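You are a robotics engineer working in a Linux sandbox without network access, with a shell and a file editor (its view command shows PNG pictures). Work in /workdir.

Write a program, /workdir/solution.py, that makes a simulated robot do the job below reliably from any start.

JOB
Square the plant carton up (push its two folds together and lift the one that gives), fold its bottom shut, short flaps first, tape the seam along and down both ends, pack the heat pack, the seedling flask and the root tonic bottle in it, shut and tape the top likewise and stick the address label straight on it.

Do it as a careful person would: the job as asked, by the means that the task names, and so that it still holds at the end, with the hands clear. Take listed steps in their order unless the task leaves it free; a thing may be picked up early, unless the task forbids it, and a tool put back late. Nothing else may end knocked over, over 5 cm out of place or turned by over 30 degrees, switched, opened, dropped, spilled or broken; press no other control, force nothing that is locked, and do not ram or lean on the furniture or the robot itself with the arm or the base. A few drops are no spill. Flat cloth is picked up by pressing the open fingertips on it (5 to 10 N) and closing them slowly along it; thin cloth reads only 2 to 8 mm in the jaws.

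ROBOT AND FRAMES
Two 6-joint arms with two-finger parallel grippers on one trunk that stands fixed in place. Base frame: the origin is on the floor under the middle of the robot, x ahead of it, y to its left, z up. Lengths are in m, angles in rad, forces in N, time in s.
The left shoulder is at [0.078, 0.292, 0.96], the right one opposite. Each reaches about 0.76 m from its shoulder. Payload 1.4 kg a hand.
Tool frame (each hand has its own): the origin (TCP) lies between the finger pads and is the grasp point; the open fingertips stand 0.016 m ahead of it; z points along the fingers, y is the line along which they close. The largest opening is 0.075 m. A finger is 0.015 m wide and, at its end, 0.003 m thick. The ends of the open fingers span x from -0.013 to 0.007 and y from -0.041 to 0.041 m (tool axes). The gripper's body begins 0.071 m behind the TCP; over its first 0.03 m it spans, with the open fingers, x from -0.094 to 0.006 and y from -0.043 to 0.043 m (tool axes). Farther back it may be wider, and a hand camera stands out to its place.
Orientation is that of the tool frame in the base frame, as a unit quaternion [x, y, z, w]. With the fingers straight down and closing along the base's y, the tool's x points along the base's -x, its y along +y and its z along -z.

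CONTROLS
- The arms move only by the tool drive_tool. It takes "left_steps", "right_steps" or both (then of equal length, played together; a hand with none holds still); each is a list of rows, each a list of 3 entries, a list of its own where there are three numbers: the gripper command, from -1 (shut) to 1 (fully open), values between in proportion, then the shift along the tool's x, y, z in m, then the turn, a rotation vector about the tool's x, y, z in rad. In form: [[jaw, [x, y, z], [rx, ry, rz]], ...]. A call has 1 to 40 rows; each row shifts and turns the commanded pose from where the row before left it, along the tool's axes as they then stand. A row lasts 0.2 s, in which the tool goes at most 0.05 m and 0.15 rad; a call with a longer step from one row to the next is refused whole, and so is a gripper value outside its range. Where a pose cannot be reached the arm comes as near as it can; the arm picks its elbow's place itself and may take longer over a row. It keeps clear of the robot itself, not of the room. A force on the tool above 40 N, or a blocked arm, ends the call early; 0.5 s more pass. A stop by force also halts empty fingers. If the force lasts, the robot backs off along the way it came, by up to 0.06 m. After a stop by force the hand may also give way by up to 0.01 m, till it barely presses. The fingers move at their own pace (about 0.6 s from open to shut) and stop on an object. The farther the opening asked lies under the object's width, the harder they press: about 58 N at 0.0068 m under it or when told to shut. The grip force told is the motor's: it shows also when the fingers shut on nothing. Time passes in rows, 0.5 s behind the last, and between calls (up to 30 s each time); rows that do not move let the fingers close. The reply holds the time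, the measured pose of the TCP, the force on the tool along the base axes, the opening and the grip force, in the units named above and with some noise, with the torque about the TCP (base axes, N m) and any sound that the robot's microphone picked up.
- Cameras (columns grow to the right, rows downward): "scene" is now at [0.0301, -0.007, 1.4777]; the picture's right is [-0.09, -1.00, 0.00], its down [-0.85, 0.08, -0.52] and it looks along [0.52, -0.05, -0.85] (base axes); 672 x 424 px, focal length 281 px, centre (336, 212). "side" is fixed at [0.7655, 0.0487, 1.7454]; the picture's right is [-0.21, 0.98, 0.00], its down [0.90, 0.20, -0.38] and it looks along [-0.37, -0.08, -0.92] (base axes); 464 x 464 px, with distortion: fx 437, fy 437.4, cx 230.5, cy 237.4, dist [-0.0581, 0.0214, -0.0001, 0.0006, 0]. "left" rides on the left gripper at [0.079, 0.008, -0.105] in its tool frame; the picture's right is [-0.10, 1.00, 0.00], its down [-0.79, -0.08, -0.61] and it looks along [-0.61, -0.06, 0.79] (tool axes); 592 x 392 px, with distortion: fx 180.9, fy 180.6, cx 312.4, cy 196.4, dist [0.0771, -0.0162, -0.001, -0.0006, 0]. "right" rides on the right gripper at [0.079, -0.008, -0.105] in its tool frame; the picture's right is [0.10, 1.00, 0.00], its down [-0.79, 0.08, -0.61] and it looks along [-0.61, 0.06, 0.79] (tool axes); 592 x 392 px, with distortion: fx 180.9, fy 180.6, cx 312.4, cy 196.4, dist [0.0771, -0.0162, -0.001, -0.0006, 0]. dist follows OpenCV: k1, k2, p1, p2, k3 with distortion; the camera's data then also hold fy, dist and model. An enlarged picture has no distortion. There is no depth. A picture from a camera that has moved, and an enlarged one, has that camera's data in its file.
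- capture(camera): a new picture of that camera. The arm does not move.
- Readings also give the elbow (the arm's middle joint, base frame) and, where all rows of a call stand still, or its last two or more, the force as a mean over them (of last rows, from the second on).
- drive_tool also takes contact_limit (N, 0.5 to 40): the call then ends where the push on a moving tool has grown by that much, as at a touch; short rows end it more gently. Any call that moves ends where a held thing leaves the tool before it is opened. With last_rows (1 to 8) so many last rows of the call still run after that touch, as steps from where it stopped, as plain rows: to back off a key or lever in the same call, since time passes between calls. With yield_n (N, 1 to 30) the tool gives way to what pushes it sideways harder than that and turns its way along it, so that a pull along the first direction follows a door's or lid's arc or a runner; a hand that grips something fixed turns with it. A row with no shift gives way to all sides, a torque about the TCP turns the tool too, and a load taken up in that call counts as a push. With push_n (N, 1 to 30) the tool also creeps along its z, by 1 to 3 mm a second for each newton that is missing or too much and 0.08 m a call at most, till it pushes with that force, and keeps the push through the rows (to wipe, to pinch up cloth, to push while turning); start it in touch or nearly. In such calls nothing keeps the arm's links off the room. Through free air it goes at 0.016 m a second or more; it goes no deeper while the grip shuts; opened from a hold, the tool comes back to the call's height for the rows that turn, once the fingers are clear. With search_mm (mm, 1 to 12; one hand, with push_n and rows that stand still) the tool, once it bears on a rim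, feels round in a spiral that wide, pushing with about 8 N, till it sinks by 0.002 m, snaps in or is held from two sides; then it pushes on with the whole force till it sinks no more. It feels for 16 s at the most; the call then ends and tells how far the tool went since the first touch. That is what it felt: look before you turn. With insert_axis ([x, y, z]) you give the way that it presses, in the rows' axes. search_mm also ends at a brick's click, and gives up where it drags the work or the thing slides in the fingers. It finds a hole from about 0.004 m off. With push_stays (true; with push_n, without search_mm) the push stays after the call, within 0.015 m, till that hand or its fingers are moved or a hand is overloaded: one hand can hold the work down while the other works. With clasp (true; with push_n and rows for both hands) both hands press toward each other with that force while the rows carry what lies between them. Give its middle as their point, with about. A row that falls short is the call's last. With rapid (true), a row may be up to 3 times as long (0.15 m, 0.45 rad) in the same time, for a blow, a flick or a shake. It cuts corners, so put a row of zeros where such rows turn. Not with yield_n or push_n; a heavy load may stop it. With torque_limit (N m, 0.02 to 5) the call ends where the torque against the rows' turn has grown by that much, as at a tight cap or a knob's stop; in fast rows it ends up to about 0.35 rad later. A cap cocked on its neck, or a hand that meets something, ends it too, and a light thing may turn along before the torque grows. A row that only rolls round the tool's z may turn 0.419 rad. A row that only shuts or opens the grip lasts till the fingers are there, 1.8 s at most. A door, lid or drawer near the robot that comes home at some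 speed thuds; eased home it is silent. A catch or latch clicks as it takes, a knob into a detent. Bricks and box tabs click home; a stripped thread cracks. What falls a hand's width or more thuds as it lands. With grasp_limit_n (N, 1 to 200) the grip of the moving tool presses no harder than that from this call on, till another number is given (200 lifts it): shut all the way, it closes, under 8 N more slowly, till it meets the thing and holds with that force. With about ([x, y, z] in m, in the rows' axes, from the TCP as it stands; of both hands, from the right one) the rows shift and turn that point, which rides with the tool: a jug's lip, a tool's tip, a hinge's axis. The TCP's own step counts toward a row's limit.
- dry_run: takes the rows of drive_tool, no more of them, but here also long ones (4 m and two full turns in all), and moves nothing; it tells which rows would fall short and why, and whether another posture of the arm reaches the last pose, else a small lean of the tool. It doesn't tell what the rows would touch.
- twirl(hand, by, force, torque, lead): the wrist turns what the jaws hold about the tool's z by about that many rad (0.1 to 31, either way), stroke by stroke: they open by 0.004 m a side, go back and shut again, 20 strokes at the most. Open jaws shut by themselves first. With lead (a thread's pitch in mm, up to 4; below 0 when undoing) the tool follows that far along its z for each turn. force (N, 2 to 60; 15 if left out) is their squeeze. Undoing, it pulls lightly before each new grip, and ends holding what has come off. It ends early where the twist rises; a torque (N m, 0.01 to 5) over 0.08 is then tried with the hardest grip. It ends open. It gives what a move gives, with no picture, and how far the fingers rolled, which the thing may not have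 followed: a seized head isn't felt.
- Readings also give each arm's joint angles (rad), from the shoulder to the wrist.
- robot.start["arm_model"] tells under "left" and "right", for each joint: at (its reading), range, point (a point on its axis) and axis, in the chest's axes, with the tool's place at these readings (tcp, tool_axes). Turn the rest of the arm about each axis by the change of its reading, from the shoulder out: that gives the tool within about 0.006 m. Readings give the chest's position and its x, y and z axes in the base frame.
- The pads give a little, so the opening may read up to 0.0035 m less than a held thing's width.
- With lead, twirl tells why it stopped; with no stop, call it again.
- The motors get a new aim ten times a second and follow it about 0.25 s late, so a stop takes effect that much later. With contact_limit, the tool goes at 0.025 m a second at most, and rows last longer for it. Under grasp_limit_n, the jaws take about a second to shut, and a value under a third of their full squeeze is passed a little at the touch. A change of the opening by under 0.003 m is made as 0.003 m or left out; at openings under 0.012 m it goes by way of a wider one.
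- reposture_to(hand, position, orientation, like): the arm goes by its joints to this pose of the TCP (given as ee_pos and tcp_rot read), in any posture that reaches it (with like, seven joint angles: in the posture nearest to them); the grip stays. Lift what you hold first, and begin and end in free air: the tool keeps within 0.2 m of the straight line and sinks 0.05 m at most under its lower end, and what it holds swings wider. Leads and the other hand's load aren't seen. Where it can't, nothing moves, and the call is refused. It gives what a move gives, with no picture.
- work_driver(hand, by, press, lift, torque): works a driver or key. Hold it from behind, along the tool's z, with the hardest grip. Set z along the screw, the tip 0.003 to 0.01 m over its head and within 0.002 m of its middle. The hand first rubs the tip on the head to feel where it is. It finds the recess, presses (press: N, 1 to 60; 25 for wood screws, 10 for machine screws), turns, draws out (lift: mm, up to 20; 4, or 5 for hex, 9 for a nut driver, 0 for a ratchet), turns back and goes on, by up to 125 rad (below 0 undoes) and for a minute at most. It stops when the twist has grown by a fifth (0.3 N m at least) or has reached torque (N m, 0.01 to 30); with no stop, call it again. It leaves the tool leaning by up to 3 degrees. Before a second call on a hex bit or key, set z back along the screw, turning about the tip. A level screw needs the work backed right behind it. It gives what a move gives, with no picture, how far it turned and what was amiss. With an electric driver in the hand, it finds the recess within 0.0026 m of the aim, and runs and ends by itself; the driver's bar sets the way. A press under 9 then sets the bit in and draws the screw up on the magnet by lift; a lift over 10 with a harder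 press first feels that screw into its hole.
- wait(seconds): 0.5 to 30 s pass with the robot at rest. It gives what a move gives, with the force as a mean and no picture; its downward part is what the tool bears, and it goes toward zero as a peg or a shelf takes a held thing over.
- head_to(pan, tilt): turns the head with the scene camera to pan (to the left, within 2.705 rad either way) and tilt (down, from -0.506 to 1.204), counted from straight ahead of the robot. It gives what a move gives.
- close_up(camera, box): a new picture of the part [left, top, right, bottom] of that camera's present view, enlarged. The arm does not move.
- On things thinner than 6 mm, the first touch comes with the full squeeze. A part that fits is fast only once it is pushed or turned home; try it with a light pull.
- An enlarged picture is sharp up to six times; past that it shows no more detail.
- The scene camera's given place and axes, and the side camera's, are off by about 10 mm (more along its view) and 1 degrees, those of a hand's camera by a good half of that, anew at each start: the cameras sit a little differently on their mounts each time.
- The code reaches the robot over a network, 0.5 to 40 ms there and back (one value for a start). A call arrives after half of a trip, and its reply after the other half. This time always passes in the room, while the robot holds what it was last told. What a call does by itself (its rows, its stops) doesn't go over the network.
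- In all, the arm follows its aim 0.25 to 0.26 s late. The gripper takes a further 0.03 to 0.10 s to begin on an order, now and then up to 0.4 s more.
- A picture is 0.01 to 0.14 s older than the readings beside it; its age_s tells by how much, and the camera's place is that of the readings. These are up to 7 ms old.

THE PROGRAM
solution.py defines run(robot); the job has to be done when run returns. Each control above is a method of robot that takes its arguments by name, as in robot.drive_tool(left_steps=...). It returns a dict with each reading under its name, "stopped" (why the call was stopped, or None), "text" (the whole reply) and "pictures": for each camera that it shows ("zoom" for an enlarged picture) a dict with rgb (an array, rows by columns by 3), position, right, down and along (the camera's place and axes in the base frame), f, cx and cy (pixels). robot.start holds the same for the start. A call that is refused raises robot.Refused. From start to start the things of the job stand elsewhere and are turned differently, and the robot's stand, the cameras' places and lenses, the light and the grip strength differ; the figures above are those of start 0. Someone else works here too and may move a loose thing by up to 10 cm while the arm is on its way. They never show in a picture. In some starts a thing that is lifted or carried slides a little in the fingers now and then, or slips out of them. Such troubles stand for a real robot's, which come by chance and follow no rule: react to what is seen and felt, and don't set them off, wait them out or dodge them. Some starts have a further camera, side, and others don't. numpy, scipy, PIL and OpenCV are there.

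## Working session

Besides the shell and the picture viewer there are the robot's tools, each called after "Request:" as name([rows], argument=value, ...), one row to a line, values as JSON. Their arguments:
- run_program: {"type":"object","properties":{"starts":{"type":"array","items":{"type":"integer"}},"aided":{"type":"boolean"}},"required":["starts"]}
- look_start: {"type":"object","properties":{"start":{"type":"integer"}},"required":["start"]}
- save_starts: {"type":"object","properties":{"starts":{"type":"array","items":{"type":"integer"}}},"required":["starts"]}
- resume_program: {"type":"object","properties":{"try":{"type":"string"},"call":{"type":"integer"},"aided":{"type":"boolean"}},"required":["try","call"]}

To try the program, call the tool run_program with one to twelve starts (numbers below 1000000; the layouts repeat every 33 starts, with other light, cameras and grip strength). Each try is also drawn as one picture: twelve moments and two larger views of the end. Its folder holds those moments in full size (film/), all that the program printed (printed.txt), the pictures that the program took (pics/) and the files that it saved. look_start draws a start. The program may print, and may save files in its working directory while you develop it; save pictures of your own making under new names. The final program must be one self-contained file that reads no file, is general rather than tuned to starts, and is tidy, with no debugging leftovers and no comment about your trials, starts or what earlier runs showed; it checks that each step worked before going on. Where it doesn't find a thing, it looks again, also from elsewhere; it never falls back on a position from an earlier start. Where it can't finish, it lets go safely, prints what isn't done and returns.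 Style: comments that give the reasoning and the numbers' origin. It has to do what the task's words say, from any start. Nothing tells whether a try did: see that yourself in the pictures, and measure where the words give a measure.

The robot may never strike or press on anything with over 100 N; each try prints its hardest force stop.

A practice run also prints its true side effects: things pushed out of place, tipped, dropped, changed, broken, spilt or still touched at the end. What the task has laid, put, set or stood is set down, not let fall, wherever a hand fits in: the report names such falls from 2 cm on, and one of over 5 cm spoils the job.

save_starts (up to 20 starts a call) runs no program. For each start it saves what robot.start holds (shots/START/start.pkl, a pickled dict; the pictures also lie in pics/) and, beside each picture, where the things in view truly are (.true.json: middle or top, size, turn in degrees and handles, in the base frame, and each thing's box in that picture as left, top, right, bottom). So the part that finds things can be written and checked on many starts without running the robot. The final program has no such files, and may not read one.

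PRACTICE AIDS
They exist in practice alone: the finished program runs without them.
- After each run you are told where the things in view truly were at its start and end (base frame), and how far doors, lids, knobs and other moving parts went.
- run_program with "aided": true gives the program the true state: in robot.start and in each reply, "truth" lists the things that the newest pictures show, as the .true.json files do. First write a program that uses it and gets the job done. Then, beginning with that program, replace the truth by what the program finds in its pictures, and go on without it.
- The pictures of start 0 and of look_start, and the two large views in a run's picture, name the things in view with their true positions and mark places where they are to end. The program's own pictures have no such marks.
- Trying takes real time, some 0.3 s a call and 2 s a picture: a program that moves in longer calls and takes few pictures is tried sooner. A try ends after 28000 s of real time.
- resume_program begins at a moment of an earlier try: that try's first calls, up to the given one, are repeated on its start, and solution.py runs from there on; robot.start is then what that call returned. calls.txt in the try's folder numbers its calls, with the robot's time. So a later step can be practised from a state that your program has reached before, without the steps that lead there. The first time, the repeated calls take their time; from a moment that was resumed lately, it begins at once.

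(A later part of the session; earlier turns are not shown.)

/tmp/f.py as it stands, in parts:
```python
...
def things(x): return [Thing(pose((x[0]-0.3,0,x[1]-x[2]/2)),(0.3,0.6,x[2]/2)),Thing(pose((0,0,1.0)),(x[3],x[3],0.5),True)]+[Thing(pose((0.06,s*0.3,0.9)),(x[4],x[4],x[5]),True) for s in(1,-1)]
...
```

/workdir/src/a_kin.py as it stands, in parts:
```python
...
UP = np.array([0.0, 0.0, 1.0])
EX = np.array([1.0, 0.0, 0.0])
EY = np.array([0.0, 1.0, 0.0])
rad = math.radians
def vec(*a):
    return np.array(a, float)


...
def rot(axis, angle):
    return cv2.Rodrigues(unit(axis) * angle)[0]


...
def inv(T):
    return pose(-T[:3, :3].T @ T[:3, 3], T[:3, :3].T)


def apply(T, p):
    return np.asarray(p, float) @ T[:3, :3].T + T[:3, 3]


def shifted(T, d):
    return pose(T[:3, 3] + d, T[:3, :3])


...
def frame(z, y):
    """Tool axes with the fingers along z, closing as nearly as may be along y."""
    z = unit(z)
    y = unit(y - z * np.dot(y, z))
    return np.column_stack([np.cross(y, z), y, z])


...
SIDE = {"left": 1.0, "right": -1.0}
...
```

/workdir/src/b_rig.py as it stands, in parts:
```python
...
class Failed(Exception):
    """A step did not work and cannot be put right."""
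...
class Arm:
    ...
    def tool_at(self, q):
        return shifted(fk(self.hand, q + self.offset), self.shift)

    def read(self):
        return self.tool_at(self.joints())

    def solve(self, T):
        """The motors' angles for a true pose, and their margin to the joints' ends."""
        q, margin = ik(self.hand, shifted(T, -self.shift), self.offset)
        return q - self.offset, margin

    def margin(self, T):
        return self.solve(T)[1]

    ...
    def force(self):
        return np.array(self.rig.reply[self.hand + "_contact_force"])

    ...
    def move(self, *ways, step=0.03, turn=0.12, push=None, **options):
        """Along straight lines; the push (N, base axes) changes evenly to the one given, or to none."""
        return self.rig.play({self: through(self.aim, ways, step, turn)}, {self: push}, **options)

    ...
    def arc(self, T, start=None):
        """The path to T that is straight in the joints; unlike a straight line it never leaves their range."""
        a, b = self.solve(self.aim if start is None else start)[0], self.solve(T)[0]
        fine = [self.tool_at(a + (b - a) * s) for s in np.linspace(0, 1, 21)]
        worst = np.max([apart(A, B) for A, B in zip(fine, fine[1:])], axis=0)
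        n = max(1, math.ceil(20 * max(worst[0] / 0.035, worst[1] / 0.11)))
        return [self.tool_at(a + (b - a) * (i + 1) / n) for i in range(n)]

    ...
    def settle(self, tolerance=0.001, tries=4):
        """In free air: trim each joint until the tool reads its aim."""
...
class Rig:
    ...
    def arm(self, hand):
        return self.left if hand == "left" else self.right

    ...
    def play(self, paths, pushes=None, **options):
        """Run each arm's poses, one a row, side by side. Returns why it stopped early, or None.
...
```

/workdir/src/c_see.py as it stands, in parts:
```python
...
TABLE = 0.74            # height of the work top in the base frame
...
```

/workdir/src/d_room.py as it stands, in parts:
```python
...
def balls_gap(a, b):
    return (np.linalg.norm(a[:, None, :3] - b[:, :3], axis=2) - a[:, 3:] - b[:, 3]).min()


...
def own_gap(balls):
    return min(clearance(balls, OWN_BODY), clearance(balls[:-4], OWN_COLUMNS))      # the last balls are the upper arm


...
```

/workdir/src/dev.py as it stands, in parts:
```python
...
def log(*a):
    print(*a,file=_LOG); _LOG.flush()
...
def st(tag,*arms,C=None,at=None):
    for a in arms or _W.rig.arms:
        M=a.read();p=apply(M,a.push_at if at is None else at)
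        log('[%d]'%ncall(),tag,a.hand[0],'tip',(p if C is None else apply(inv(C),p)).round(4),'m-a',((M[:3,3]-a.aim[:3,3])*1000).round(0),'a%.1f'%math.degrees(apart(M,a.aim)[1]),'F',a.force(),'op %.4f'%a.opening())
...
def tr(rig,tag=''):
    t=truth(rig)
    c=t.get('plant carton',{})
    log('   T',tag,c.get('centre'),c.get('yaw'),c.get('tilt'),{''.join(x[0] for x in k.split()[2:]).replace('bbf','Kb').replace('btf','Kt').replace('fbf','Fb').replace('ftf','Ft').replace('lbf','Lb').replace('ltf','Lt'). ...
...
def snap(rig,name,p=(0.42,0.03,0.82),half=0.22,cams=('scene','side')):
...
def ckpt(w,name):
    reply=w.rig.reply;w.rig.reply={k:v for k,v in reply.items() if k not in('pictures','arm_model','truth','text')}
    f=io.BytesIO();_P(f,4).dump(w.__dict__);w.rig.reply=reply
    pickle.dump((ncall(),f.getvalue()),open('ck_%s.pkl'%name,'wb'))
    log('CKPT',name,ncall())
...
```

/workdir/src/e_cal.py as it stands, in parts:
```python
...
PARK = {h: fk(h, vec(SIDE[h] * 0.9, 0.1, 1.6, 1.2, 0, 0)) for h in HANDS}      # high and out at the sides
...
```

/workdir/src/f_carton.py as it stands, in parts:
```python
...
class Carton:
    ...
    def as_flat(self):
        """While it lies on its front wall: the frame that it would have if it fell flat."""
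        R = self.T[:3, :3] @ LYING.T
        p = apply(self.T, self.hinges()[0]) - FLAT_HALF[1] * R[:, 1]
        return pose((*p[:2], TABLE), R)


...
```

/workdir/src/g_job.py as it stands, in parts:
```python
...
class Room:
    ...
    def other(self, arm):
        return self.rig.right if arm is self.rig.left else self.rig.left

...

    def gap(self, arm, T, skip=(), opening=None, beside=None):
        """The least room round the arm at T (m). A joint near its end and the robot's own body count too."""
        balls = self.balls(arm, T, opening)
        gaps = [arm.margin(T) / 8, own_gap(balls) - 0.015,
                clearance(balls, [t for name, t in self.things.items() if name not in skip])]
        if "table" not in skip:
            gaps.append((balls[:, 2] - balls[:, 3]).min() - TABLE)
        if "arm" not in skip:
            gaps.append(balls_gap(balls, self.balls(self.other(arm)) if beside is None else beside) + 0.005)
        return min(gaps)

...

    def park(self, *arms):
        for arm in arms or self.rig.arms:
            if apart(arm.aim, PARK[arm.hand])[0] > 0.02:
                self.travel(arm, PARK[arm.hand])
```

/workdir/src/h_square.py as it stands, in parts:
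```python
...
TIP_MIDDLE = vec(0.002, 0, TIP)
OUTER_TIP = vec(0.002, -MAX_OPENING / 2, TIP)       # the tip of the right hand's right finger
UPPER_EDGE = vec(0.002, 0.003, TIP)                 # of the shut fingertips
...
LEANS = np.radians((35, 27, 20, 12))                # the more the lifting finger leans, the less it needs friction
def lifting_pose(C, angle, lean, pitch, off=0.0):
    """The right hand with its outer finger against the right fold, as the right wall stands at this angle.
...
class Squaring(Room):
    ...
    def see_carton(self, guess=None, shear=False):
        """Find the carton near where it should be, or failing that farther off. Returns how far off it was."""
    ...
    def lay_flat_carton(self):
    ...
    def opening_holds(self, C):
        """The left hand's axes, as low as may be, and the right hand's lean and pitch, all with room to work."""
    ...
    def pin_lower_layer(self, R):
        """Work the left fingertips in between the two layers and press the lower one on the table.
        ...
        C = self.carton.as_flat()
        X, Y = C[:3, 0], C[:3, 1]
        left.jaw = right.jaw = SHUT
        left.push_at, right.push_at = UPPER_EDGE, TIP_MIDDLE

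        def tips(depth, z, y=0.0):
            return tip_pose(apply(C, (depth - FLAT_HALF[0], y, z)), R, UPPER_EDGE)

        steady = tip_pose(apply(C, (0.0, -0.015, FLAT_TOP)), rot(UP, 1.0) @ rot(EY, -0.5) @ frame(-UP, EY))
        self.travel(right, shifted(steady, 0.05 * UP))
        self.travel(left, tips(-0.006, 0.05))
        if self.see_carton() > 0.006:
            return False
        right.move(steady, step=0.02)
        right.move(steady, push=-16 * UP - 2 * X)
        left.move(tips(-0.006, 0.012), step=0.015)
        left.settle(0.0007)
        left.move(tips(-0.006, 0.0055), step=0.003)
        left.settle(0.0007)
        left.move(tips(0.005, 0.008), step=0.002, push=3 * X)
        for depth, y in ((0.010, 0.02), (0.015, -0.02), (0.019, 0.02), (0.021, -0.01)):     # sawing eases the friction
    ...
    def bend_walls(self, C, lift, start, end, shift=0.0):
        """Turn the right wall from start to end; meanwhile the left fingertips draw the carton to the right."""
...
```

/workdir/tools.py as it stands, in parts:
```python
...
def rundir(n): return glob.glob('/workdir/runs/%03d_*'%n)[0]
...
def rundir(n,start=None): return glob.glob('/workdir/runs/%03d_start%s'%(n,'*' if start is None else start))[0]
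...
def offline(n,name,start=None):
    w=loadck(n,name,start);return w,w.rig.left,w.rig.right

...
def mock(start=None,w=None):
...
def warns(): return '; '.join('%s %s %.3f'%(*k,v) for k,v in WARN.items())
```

```bash
cd /workdir; python3 - <<'E'
s=open('src/g_job.py').read()
a=s.index('    def gap(self');b=s.index('    def park')
s=s[:a]+'''    def gaps(self, arm, T, skip=(), opening=None, beside=None):
        """The room (m) that the arm has at T: to its joints' ends, the robot's body, the other arm and each thing."""
        balls = self.balls(arm, T, opening)
        gaps = [arm.margin(T) / 8, own_gap(balls) - 0.015]
        if "arm" not in skip:
            gaps.append(balls_gap(balls, self.balls(self.other(arm)) if beside is None else beside))
        if "table" not in skip:
            gaps.append((balls[:, 2] - balls[:, 3]).min() - TABLE)
        return vec(*gaps, *(t.gap(balls) for name, t in self.things.items() if name not in skip))

    def gap(self, *args):
        return self.gaps(*args).min()

    def travel(self, arm, T, skip=()):
        """Swing to T, by way of other poses if the direct way comes nearer to anything than its two ends do."""
        start, beside, rng = arm.aim, self.balls(self.other(arm)), np.random.default_rng(0)
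        ends = np.minimum(self.gaps(arm, start, skip), self.gaps(arm, T, skip))
        need = np.minimum(ends - 0.003, np.r_[0.01, 0.015, 0.045, [0.03] * (len(ends) - 3)])
        lifts = [vec(*d) for d in ((0, 0, 0.06), (0, 0, 0.12), (-0.04, 0, 0.2), (-0.04, 0.08 * SIDE[arm.hand], 0.06))]
        routes = [[]] + [[shifted(P, d)] for d in lifts for P in (T, start)]
        routes += [[shifted(start, a), shifted(T, b)] for a in lifts for b in lifts]
        routes += [[shifted(start, d), PARK[arm.hand], shifted(T, d)] for d in lifts]
        a, b = arm.solve(start)[0], arm.solve(T)[0]
        routes += [[arm.tool_at(q + rng.normal(0, 0.35, 6) - vec(0, 0.2, 0, 0, 0, 0)) for q in middles]
                   for middles in [[(a + b) / 2]] * 40 + [[a, b]] * 80]
        best, way = -1.0, None
        for ways in routes:
            if any(arm.margin(P) < 0.05 for P in ways):
                continue
            path, spare = sum((arm.arc(B, A) for A, B in zip([start] + ways, ways + [T])), []), 0.0
            for P in path:
                spare = min(spare, (self.gaps(arm, P, skip, None, beside) - need).min())
                if spare <= best:
                    break
            if spare > best:
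                best, way = spare, path
            if best == 0:
                break
        if best < -0.015:
            raise Failed("the %s arm finds no free way" % arm.hand)
        why = self.rig.play({arm: way})
        if why:
            raise Failed("the %s arm was stopped on its way: %s" % (arm.hand, why))

'''+s[b:]
open('src/g_job.py','w').write(s)
s=open('src/h_square.py').read()
s=s.replace("rot(UP, 1.0) @ rot(EY, -0.5)","rot(UP, 1.3) @ rot(EY, -0.55)")
s=s.replace("""        self.travel(right, shifted(steady, 0.05 * UP))
        self.travel(left, tips(-0.006, 0.05))
""","""        self.travel(left, tips(-0.006, 0.05))
        self.travel(right, shifted(steady, 0.05 * UP))
""")
s+='''
    def lift_fold(self, C, lift):
        right = self.rig.right
        right.push_at = OUTER_TIP
        beside = lifting_pose(C, 0.0, *lift, 0.01)
        self.travel(right, shifted(beside, 0.09 * UP))
        right.move(shifted(beside, 0.01 * UP))
        right.settle()
        right.move(beside, step=0.004)
        right.move(lifting_pose(C, 0.0, *lift), step=0.003, push=6 * C[:3, 1])
'''
open('src/h_square.py','w').write(s)
E
cat > exp/m1.py <<'E'
exec(open('tools.py').read())
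import time
for s in map(int,sys.argv[1:]) if sys.argv[1:] else range(33):
    w=mock(s);t=time.time()
    try:
        w.lay_flat_carton();C=w.carton.as_flat();RL,lift=w.opening_holds(C);w.pin_lower_layer(RL);w.lift_fold(C,lift)
        for a,b,sh in ((0,80,0),(80,90,0.08),(90,135,0),(135,50,0)): C=w.bend_walls(C,lift,rad(a),rad(b),sh)
        z=RL[:,2];print(s,'pitch %.0f hd %.1f'%(math.degrees(math.asin(-z[2])),math.atan2(z[1],z[0])),np.round(lift,2),'%.1fs'%(time.time()-t),warns())
    except Failed as e: print(s,'FAILED',e,traceback.format_exc().split('\n')[-8:-5:2],warns())
E
python3 exp/m1.py
```

```text
0 pitch 40 hd 0.0 [0.21 0.6 ] 2.3s bend_walls:185 arms -0.007
1 pitch 40 hd 0.0 [0.21 0.6 ] 2.1s bend_walls:185 arms -0.005
2 pitch 40 hd 0.0 [0.21 0.6 ] 2.0s slide_flat:92 right own 0.016; slide_flat:93 right own 0.016; bend_walls:185 arms -0.005
3 FAILED the hands find no room at the flat carton ['Traceback (most recent call last):', '    w.lay_flat_carton();C=w.carton.as_flat();RL,lift=w.opening_holds(C);w.pin_lower_layer(RL);w.lift_fold(C,lift)'] 
4 pitch 32 hd 0.1 [0.61 0.2 ] 0.9s 
5 pitch 34 hd 0.2 [0.61 0.6 ] 1.5s 
6 pitch 34 hd 0.2 [0.61 0.2 ] 1.8s pin_lower_layer:149 right margin -0.040; pin_lower_layer:152 right margin -0.027; pin_lower_layer:153 right margin -0.018; pin_lower_layer:166 right margin -0.018; pin_lower_layer:168 right margin -0.079; lift_fold:192 right margin -0.027
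7 pitch 34 hd 0.2 [0.61 0.2 ] 2.0s bend_walls:185 arms -0.004
8 pitch 34 hd 0.2 [0.61 0.6 ] 1.6s bend_walls:185 arms -0.005
9 pitch 34 hd 0.1 [0.61 0.6 ] 1.0s 
10 pitch 34 hd 0.2 [0.61 0.6 ] 1.8s 
11 pitch 32 hd 0.2 [0.61 0.2 ] 2.1s 
12 pitch 40 hd 0.0 [0.21 0.4 ] 2.1s bend_walls:185 arms -0.007
13 pitch 34 hd 0.2 [0.35 0.6 ] 2.2s bend_walls:185 arms -0.005
14 pitch 34 hd 0.2 [0.61 0.2 ] 1.7s pin_lower_layer:149 right margin -0.040; pin_lower_layer:152 right margin -0.016; pin_lower_layer:153 right margin 0.017; pin_lower_layer:166 right margin 0.017; pin_lower_layer:168 right margin -0.044; lift_fold:192 right margin -0.027
15 pitch 32 hd 0.1 [0.61 0.2 ] 1.6s 
16 pitch 34 hd 0.2 [0.47 0.6 ] 1.9s slide_flat:95 left flask -0.001; slide_flat:96 left flask -0.001
17 pitch 34 hd 0.2 [0.61 0.2 ] 2.3s bend_walls:185 arms -0.004
18 pitch 40 hd 0.0 [0.21 0.6 ] 2.2s 
19 pitch 34 hd 0.2 [0.61 0.2 ] 2.3s bend_walls:185 arms -0.005
20 pitch 38 hd 0.1 [0.35 0.6 ] 2.2s bend_walls:185 arms -0.008
21 pitch 40 hd 0.0 [0.21 0.6 ] 2.1s slide_flat:95 left flask -0.001; slide_flat:96 left flask -0.001; bend_walls:185 arms -0.004
22 pitch 34 hd 0.2 [0.61 0.6 ] 2.1s bend_walls:185 left margin -0.053
23 pitch 34 hd 0.2 [0.61 0.2 ] 2.0s bend_walls:185 arms -0.005
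24 pitch 34 hd 0.2 [0.61 0.6 ] 2.0s bend_walls:185 arms -0.005
25 pitch 34 hd 0.2 [0.61 0.2 ] 2.0s slide_flat:95 left flask 0.002; slide_flat:96 left flask 0.002; bend_walls:185 arms -0.005
26 pitch 34 hd 0.2 [0.61 0.2 ] 1.7s 
27 pitch 34 hd 0.2 [0.61 0.2 ] 2.0s bend_walls:185 arms -0.005
28 pitch 32 hd 0.2 [0.61 0.6 ] 2.3s 
29 pitch 34 hd 0.2 [0.61 0.6 ] 2.1s bend_walls:185 arms -0.005
30 pitch 38 hd 0.1 [0.35 0.6 ] 2.4s slide_flat:95 left flask 0.001; slide_flat:96 left flask 0.001; bend_walls:185 arms -0.007
31 pitch 32 hd 0.2 [0.61 0.6 ] 2.3s 
32 pitch 32 hd 0.2 [0.61 0.2 ] 2.2s 
```

```bash
cd /workdir; cat > exp/e23.py <<'E'
def main(w):
    rig,eyes=w.rig,w.eyes
    L,R=rig.arms
    C=w.carton.as_flat();Y=C[:3,1]
    RL=rot(EY,rad(40))@frame(EX,UP);lift=(LEANS[-1],0.6)
    log(w.pin_lower_layer(RL));tr(rig)
    w.see_carton();C=w.carton.as_flat();Y=C[:3,1]
    ckpt(w,'pinned')
    w.lift_fold(C,lift);st('touch',C=C)
    for a,b,s in ((0,20,0),(20,44,0),(44,80,0),(80,90,0.08),(90,120,0),(120,50,0)):
        C=w.bend_walls(C,lift,rad(a),rad(b),s); st('arc%d'%b,C=C); snap(rig,'arc%d'%b,cams=('scene','left')); tr(rig)
    w.C=C;w.lift=lift
    ckpt(w,'a50')
E
./mk exp/e23.py 30 laid
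```

```text
resume try runs/030_start17 call 60
```

Request:
resume_program(try="runs/030_start17", call=60, aided=true)

```text
start 17: the program ran to its end; ended at 156 s after 49 calls; force stops 0; side effects: none; picture: runs/033_start17/film.png
truly, at the start (base frame, m): plant carton middle [0.467, 0.049, 0.742], turned -86.0 degrees; heat pack middle [0.593, 0.217, 0.751], turned 60.0 degrees; plant carton inside top [0.418, 0.046, 0.818], turned -86.0 degrees; seedling flask middle [0.442, 0.234, 0.779], turned 173.0 degrees; root tonic bottle middle [0.711, 0.214, 0.781], turned 143.0 degrees; address label middle [0.585, -0.263, 0.815], turned -128.0 degrees; plant carton back bottom flap middle [0.383, -0.106, 0.751], turned to 0.0 degrees (shut 90.0, open 0.0); plant carton front bottom flap middle [0.374, 0.044, 0.742], turned to 0.0 degrees (shut 90.0, open 0.0); plant carton left bottom flap middle [0.375, 0.079, 0.748], turned to 0.0 degrees (shut 90.0, open 0.0); plant carton back wall middle [0.477, -0.1, 0.751], turned to 178.0 degrees (shut 90.0, open 0.0); plant carton left wall middle [0.465, 0.085, 0.748], turned to 2.0 degrees (shut 90.0, open 0.0); plant carton back top flap middle [0.57, -0.094, 0.751], turned to 0.0 degrees (shut 90.0, open 0.0); plant carton front top flap middle [0.561, 0.055, 0.742], turned to 0.0 degrees (shut 90.0, open 0.0); plant carton left top flap middle [0.555, 0.09, 0.748], turned to 0.0 degrees (shut 90.0, open 0.0); green tape gun middle [0.517, 0.37, 0.769], turned 1.0 degrees
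truly, at the end (base frame, m): plant carton middle [0.534, 0.084, 0.742], turned -99.0 degrees; heat pack middle [0.598, 0.237, 0.751], turned 69.0 degrees; plant carton inside top [0.485, 0.092, 0.818], turned -99.0 degrees; seedling flask middle [0.443, 0.237, 0.779], turned 173.0 degrees; root tonic bottle middle [0.711, 0.214, 0.781], turned 143.0 degrees; address label middle [0.585, -0.263, 0.815], turned -128.0 degrees; plant carton right bottom flap middle [0.417, -0.076, 0.777], turned to 1.2 degrees (shut 90.0, open 0.0); plant carton back bottom flap middle [0.42, -0.032, 0.815], turned to -1.1 degrees (shut 90.0, open 0.0); plant carton right wall middle [0.505, -0.091, 0.776], turned to 27.3 degrees (shut 90.0, open 0.0); plant carton back wall middle [0.512, -0.047, 0.814], turned to 152.7 degrees (shut 90.0, open 0.0); plant carton front bottom flap middle [0.441, 0.099, 0.742], turned to 0.2 degrees (shut 90.0, open 0.0); plant carton left bottom flap middle [0.452, 0.142, 0.78], turned to 0.4 degrees (shut 90.0, open 0.0); plant carton right top flap middle [0.594, -0.105, 0.776], turned to -0.1 degrees (shut 90.0, open 0.0); plant carton back top flap middle [0.605, -0.062, 0.814], turned to 0.0 degrees (shut 90.0, open 0.0); label feeder middle [0.605, -0.279, 0.777], turned -128.0 degrees; plant carton left wall middle [0.541, 0.128, 0.78], turned to 27.3 degrees (shut 90.0, open 0.0)
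truly, parts that move: plant carton back bottom flap turns from 90 (shut) to 0 (open) degrees: 0 at the start, -2.5 to 0.5 on the way, -1.1 at the end; plant carton front bottom flap turns from 90 (shut) to 0 (open) degrees: 0 at the start, -0.1 to 0.2 on the way, 0.2 at the end; plant carton left bottom flap turns from 90 (shut) to 0 (open) degrees: 0 at the start, 0 to 0.4 on the way, 0.4 at the end; plant carton back wall turns from 90 (shut) to 0 (open) degrees: 178 at the start, 100.3 to 178 on the way, 152.7 at the end; plant carton left wall turns from 90 (shut) to 0 (open) degrees: 2 at the start, 2 to 79.7 on the way, 27.3 at the end; plant carton back top flap turns from 90 (shut) to 0 (open) degrees: 0 at the start, 0 to 0 on the way, 0 at the end; plant carton front top flap turns from 90 (shut) to 0 (open) degrees: 0 at the start, 0 to 0.5 on the way, 0.5 at the end; plant carton left top flap turns from 90 (shut) to 0 (open) degrees: 0 at the start, 0 to 0 on the way, -0 at the end
```

```bash
cd /workdir; R=$(./last); cat $R/log.txt | cut -c1-200; ./mont 2 760 $R/s_*.png
```

```text
[63] carton False [ 0.5065 -0.0166  0.7461] 2.0 fill 0.967 off 0.0013
[81] entered [-0.1091  0.0072  0.0088]
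[82] pinned [-0.116   0.0092 -0.0004]
True
   T  [0.515, 0.059, 0.742] -91.0 0 {'Kb': -1.3, 'Kt': 0.0, 'bw': 178.0, 'Fb': -0.1, 'Ft': 0.0, 'Lb': 0.4, 'Lt': -0.0, 'lw': 2.0}
[85] carton False [ 0.5215 -0.0128  0.7461] 2.0 fill 0.948 off 0.0252
CKPT pinned 85
[91] touch l tip [-0.1311 -0.0006 -0.0002] m-a [-3.  2. -4.] a0.8 F [-0.3  2.9 17.6] op 0.0000
[91] touch r tip [-0.1071 -0.1795  0.0051] m-a [2. 2. 3.] a1.0 F [ -5.5 -10.1   2.7] op 0.0751
[92] arc20 l tip [-0.1319 -0.003  -0.0002] m-a [-4. -1. -4.] a0.8 F [-1.7  5.  17.3] op 0.0000
[92] arc20 r tip [-0.1059 -0.1725  0.0486] m-a [ 4. -1.  3.] a1.4 F [-1.3 -4.5 -5.9] op 0.0751
   T  [0.515, 0.059, 0.742] -90.0 0 {'Kb': -1.1, 'Kt': 0.0, 'bw': 161.8, 'Fb': -0.1, 'Ft': 0.0, 'Lb': 0.4, 'lw': 18.2, 'Rb': 2.2, 'rw': 18.2}
[95] arc44 l tip [-0.1318 -0.003  -0.0002] m-a [-3. -1. -4.] a0.7 F [-1.5  4.1 18.1] op 0.0000
[95] arc44 r tip [-0.1055 -0.1342  0.1031] m-a [4. 4. 6.] a1.5 F [-5.2 -3.7 -0.1] op 0.0751
   T  [0.515, 0.059, 0.742] -90.0 0 {'Kb': -1.1, 'Kt': 0.0, 'bw': 134.2, 'Fb': -0.1, 'Ft': 0.0, 'Lb': 0.4, 'lw': 45.8, 'Rb': 4.3, 'Rt': -0.1, 'rw': 45.8}
[98] arc80 l tip [-0.1318 -0.003  -0.0002] m-a [-3. -1. -4.] a0.7 F [-1.5  3.2 16.5] op 0.0000
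[98] arc80 r tip [-0.1078 -0.0581  0.141 ] m-a [2. 4. 1.] a0.9 F [-5.1 -4.5 -1.2] op 0.0751
   T  [0.515, 0.059, 0.742] -90.0 0 {'Kb': -1.1, 'Kt': 0.0, 'bw': 100.3, 'Fb': -0.1, 'Ft': 0.0, 'Lb': 0.4, 'lw': 79.7, 'Rb': 4.9, 'Rt': -0.1, 'rw': 79.7}
[101] arc90 l tip [-0.1352  0.0358 -0.0024] m-a [-7. 36. -7.] a10.0 F [-2.2 18.9 20.6] op 0.0000
[101] arc90 r tip [-0.1114 -0.0251  0.143 ] m-a [-2. 11.  2.] a2.6 F [-0.2  2.  -1. ] op 0.0748
   T  [0.534, 0.084, 0.742] -99.0 0 {'Kb': -1.1, 'Kt': 0.0, 'bw': 152.7, 'Fb': 0.2, 'Ft': 0.5, 'Lb': 0.4, 'lw': 27.3, 'Rb': 1.2, 'Rt': -0.1, 'rw': 27.3}
[104] arc120 l tip [-0.1342  0.0375 -0.002 ] m-a [-6. 37. -7.] a10.7 F [-2.7  9.1 18.5] op 0.0000
[104] arc120 r tip [-0.1143  0.0406  0.1236] m-a [-5.  7.  1.] a1.7 F [-0.7 -1.1  1.4] op 0.0748
   T  [0.534, 0.084, 0.742] -99.0 0 {'Kb': -1.1, 'Kt': 0.0, 'bw': 152.7, 'Fb': 0.2, 'Ft': 0.5, 'Lb': 0.4, 'lw': 27.3, 'Rb': 1.2, 'Rt': -0.1, 'rw': 27.3}
[107] arc50 l tip [-0.1342  0.0375 -0.002 ] m-a [-6. 37. -7.] a10.7 F [-2.9  9.1 19.1] op 0.0000
[107] arc50 r tip [-0.1114 -0.1276  0.1086] m-a [-1. -0. -1.] a0.1 F [0.2 0.1 2.8] op 0.0748
   T  [0.534, 0.084, 0.742] -99.0 0 {'Kb': -1.1, 'Kt': 0.0, 'bw': 152.7, 'Fb': 0.2, 'Lb': 0.4, 'lw': 27.3, 'Rb': 1.2, 'Rt': -0.1, 'rw': 27.3}
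CKPT a50 109
```

View /tmp/a.png

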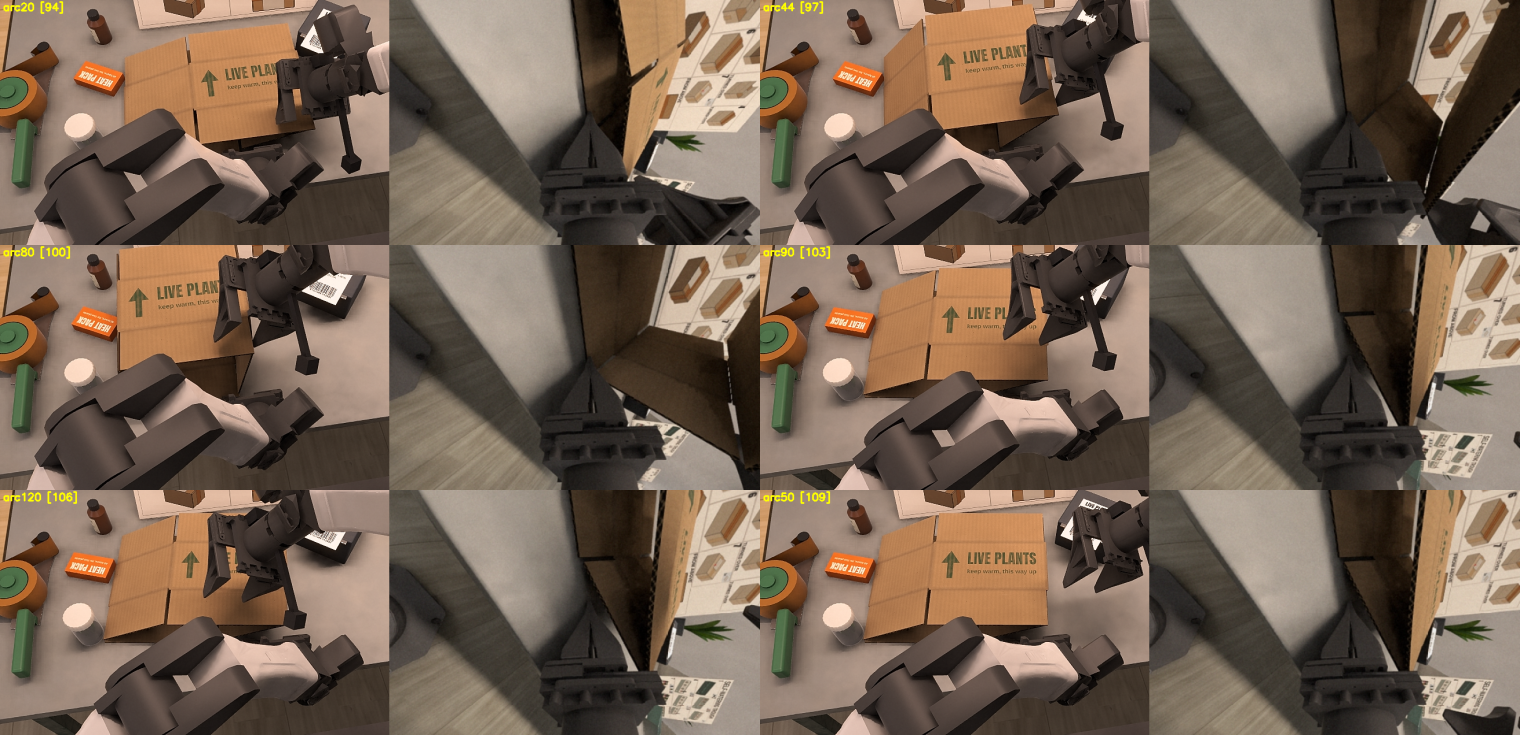

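```bash
cd /workdir; python3 - <<'E'
exec(open('tools.py').read())
w,L,R=offline(30,'laid');C=w.carton.as_flat()
rec=pickle.load(open(rundir(33)+'/rec.pkl','rb'))
for r in rec:
    if 64<=r['n']<=83:
        w.rig.reply=r['last'];o=''
        for a,at in((L,UPPER_EDGE),(R,TIP_MIDDLE)):
            o+=' %s aim %s F %s'%((apply(inv(C)@a.read(),at)*1000).round(0),(apply(inv(C)@r['aim'][a.hand],at)*1000).round(0),np.round(a.force()))
        t={t['name']:t for t in r['r'].get('truth',[])}
        print(r['n'],o,t.get('plant carton',{}).get('centre'))
E
```

```text
64  [-135.    0.   48.] aim [-137.   -0.   50.] F [-1.  1.  2.] [ -3. -14.  14.] aim [ -0. -15.  13.] F [-0. -1.  4.] [0.497, 0.055, 0.742]
65  [-135.    1.   48.] aim [-137.   -0.   50.] F [-0.  1.  2.] [ -6. -15.  11.] aim [ -0. -15.  13.] F [ 2.  0. 19.] [0.497, 0.055, 0.742]
66  [-135.   -1.   13.] aim [-137.   -0.   12.] F [-2.  5.  3.] [ -7. -15.  10.] aim [ -0. -15.  13.] F [ 0. -0. 19.] [0.497, 0.055, 0.742]
67  [-136.   -2.   12.] aim [-137.   -0.   12.] F [ 2. -6. -3.] [ -7. -15.  10.] aim [ -0. -15.  13.] F [ 0. -1. 18.] [0.497, 0.055, 0.742]
68  [-138.    5.    9.] aim [-137.   -0.   12.] F [-1.  1. -0.] [ -7. -15.  10.] aim [ -0. -15.  13.] F [ 0. -1. 18.] [0.497, 0.055, 0.742]
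69  [-137.   -1.   12.] aim [-137.   -0.   12.] F [-1.  4. -0.] [ -7. -15.  10.] aim [ -0. -15.  13.] F [ 0. -1. 18.] [0.497, 0.055, 0.742]
70  [-137.   -0.   11.] aim [-137.   -0.   12.] F [ 4. -6. -4.] [ -7. -15.  10.] aim [ -0. -15.  13.] F [ 0.  0. 19.] [0.497, 0.055, 0.742]
71  [-137.   -3.    9.] aim [-137.   -0.    5.] F [-1.  3.  3.] [ -7. -15.  10.] aim [ -0. -15.  13.] F [ 0. -1. 20.] [0.497, 0.055, 0.742]
72  [-135.    0.    7.] aim [-137.   -0.    5.] F [-1.  3.  2.] [ -7. -15.  10.] aim [ -0. -15.  13.] F [ 0. -1. 19.] [0.497, 0.055, 0.742]
73  [-137.   -1.    6.] aim [-137.   -0.    5.] F [-1.  3.  2.] [ -7. -15.  10.] aim [ -0. -15.  13.] F [-1. -1. 20.] [0.497, 0.055, 0.742]
74  [-136.    1.    6.] aim [-137.   -0.    5.] F [ 0. -1.  0.] [ -7. -15.  10.] aim [ -0. -15.  13.] F [-1. -1. 19.] [0.497, 0.055, 0.742]
75  [-138.   -0.    5.] aim [-137.   -0.    5.] F [ 1. -1. -1.] [ -7. -15.  10.] aim [ -0. -15.  13.] F [ 0. -1. 20.] [0.497, 0.055, 0.742]
76  [-125.   -1.    8.] aim [-126.    0.    8.] F [-4.  3.  1.] [ -7. -15.  10.] aim [ -0. -15.  13.] F [ 0. -0. 18.] [0.497, 0.055, 0.742]
77  [-120.   19.   10.] aim [-121.   20.   11.] F [-3. -8. -4.] [ -5. -11.  10.] aim [ -0. -15.  13.] F [-2. -3. 18.] [0.507, 0.059, 0.742]
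78  [-116.   -6.   10.] aim [-116.  -20.   11.] F [-6.  9.  2.] [  1. -16.  10.] aim [ -0. -15.  13.] F [-1. -2. 17.] [0.504, 0.055, 0.742]
79  [-109.   17.   10.] aim [-112.   20.   11.] F [-2. -7. -4.] [  4. -10.  10.] aim [ -0. -15.  13.] F [ 0. -1. 15.] [0.517, 0.06, 0.742]
80  [-111.    6.    9.] aim [-110.  -10.   11.] F [-5.  6.  0.] [  5. -12.  10.] aim [ -0. -15.  13.] F [-1. -1. 17.] [0.515, 0.059, 0.742]
81  [-109.    7.    9.] aim [-110.   -0.    8.] F [-1. -6.  1.] [  5. -12.  10.] aim [ -0. -15.  13.] F [-1. -3. 17.] [0.515, 0.059, 0.742]
82  [-112.    9.    4.] aim [-109.    7.    9.] F [-1.  4. 18.] [  5. -12.  10.] aim [ -0. -15.  13.] F [ 1. -1. 16.] [0.515, 0.059, 0.742]
83  [-112.    9.    4.] aim [-109.    7.    9.] F [-2.  2. 18.] [  8. -11.  14.] aim [ -0. -15.  13.] F [-6. -4.  2.] [0.515, 0.059, 0.742]
```

```bash
cd /workdir; ls; wc -l src/*.py tools.py
```

```text
__pycache__
exp
last
mk
mont
pics
runs
shots
solution.py
src
start0
tools.py
  142 src/a_kin.py
  193 src/b_rig.py
  208 src/c_see.py
   79 src/d_room.py
  101 src/dev.py
  173 src/e_cal.py
  138 src/f_carton.py
   71 src/g_job.py
  196 src/h_square.py
    7 src/x_job.py
  110 tools.py
 1418 total
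```

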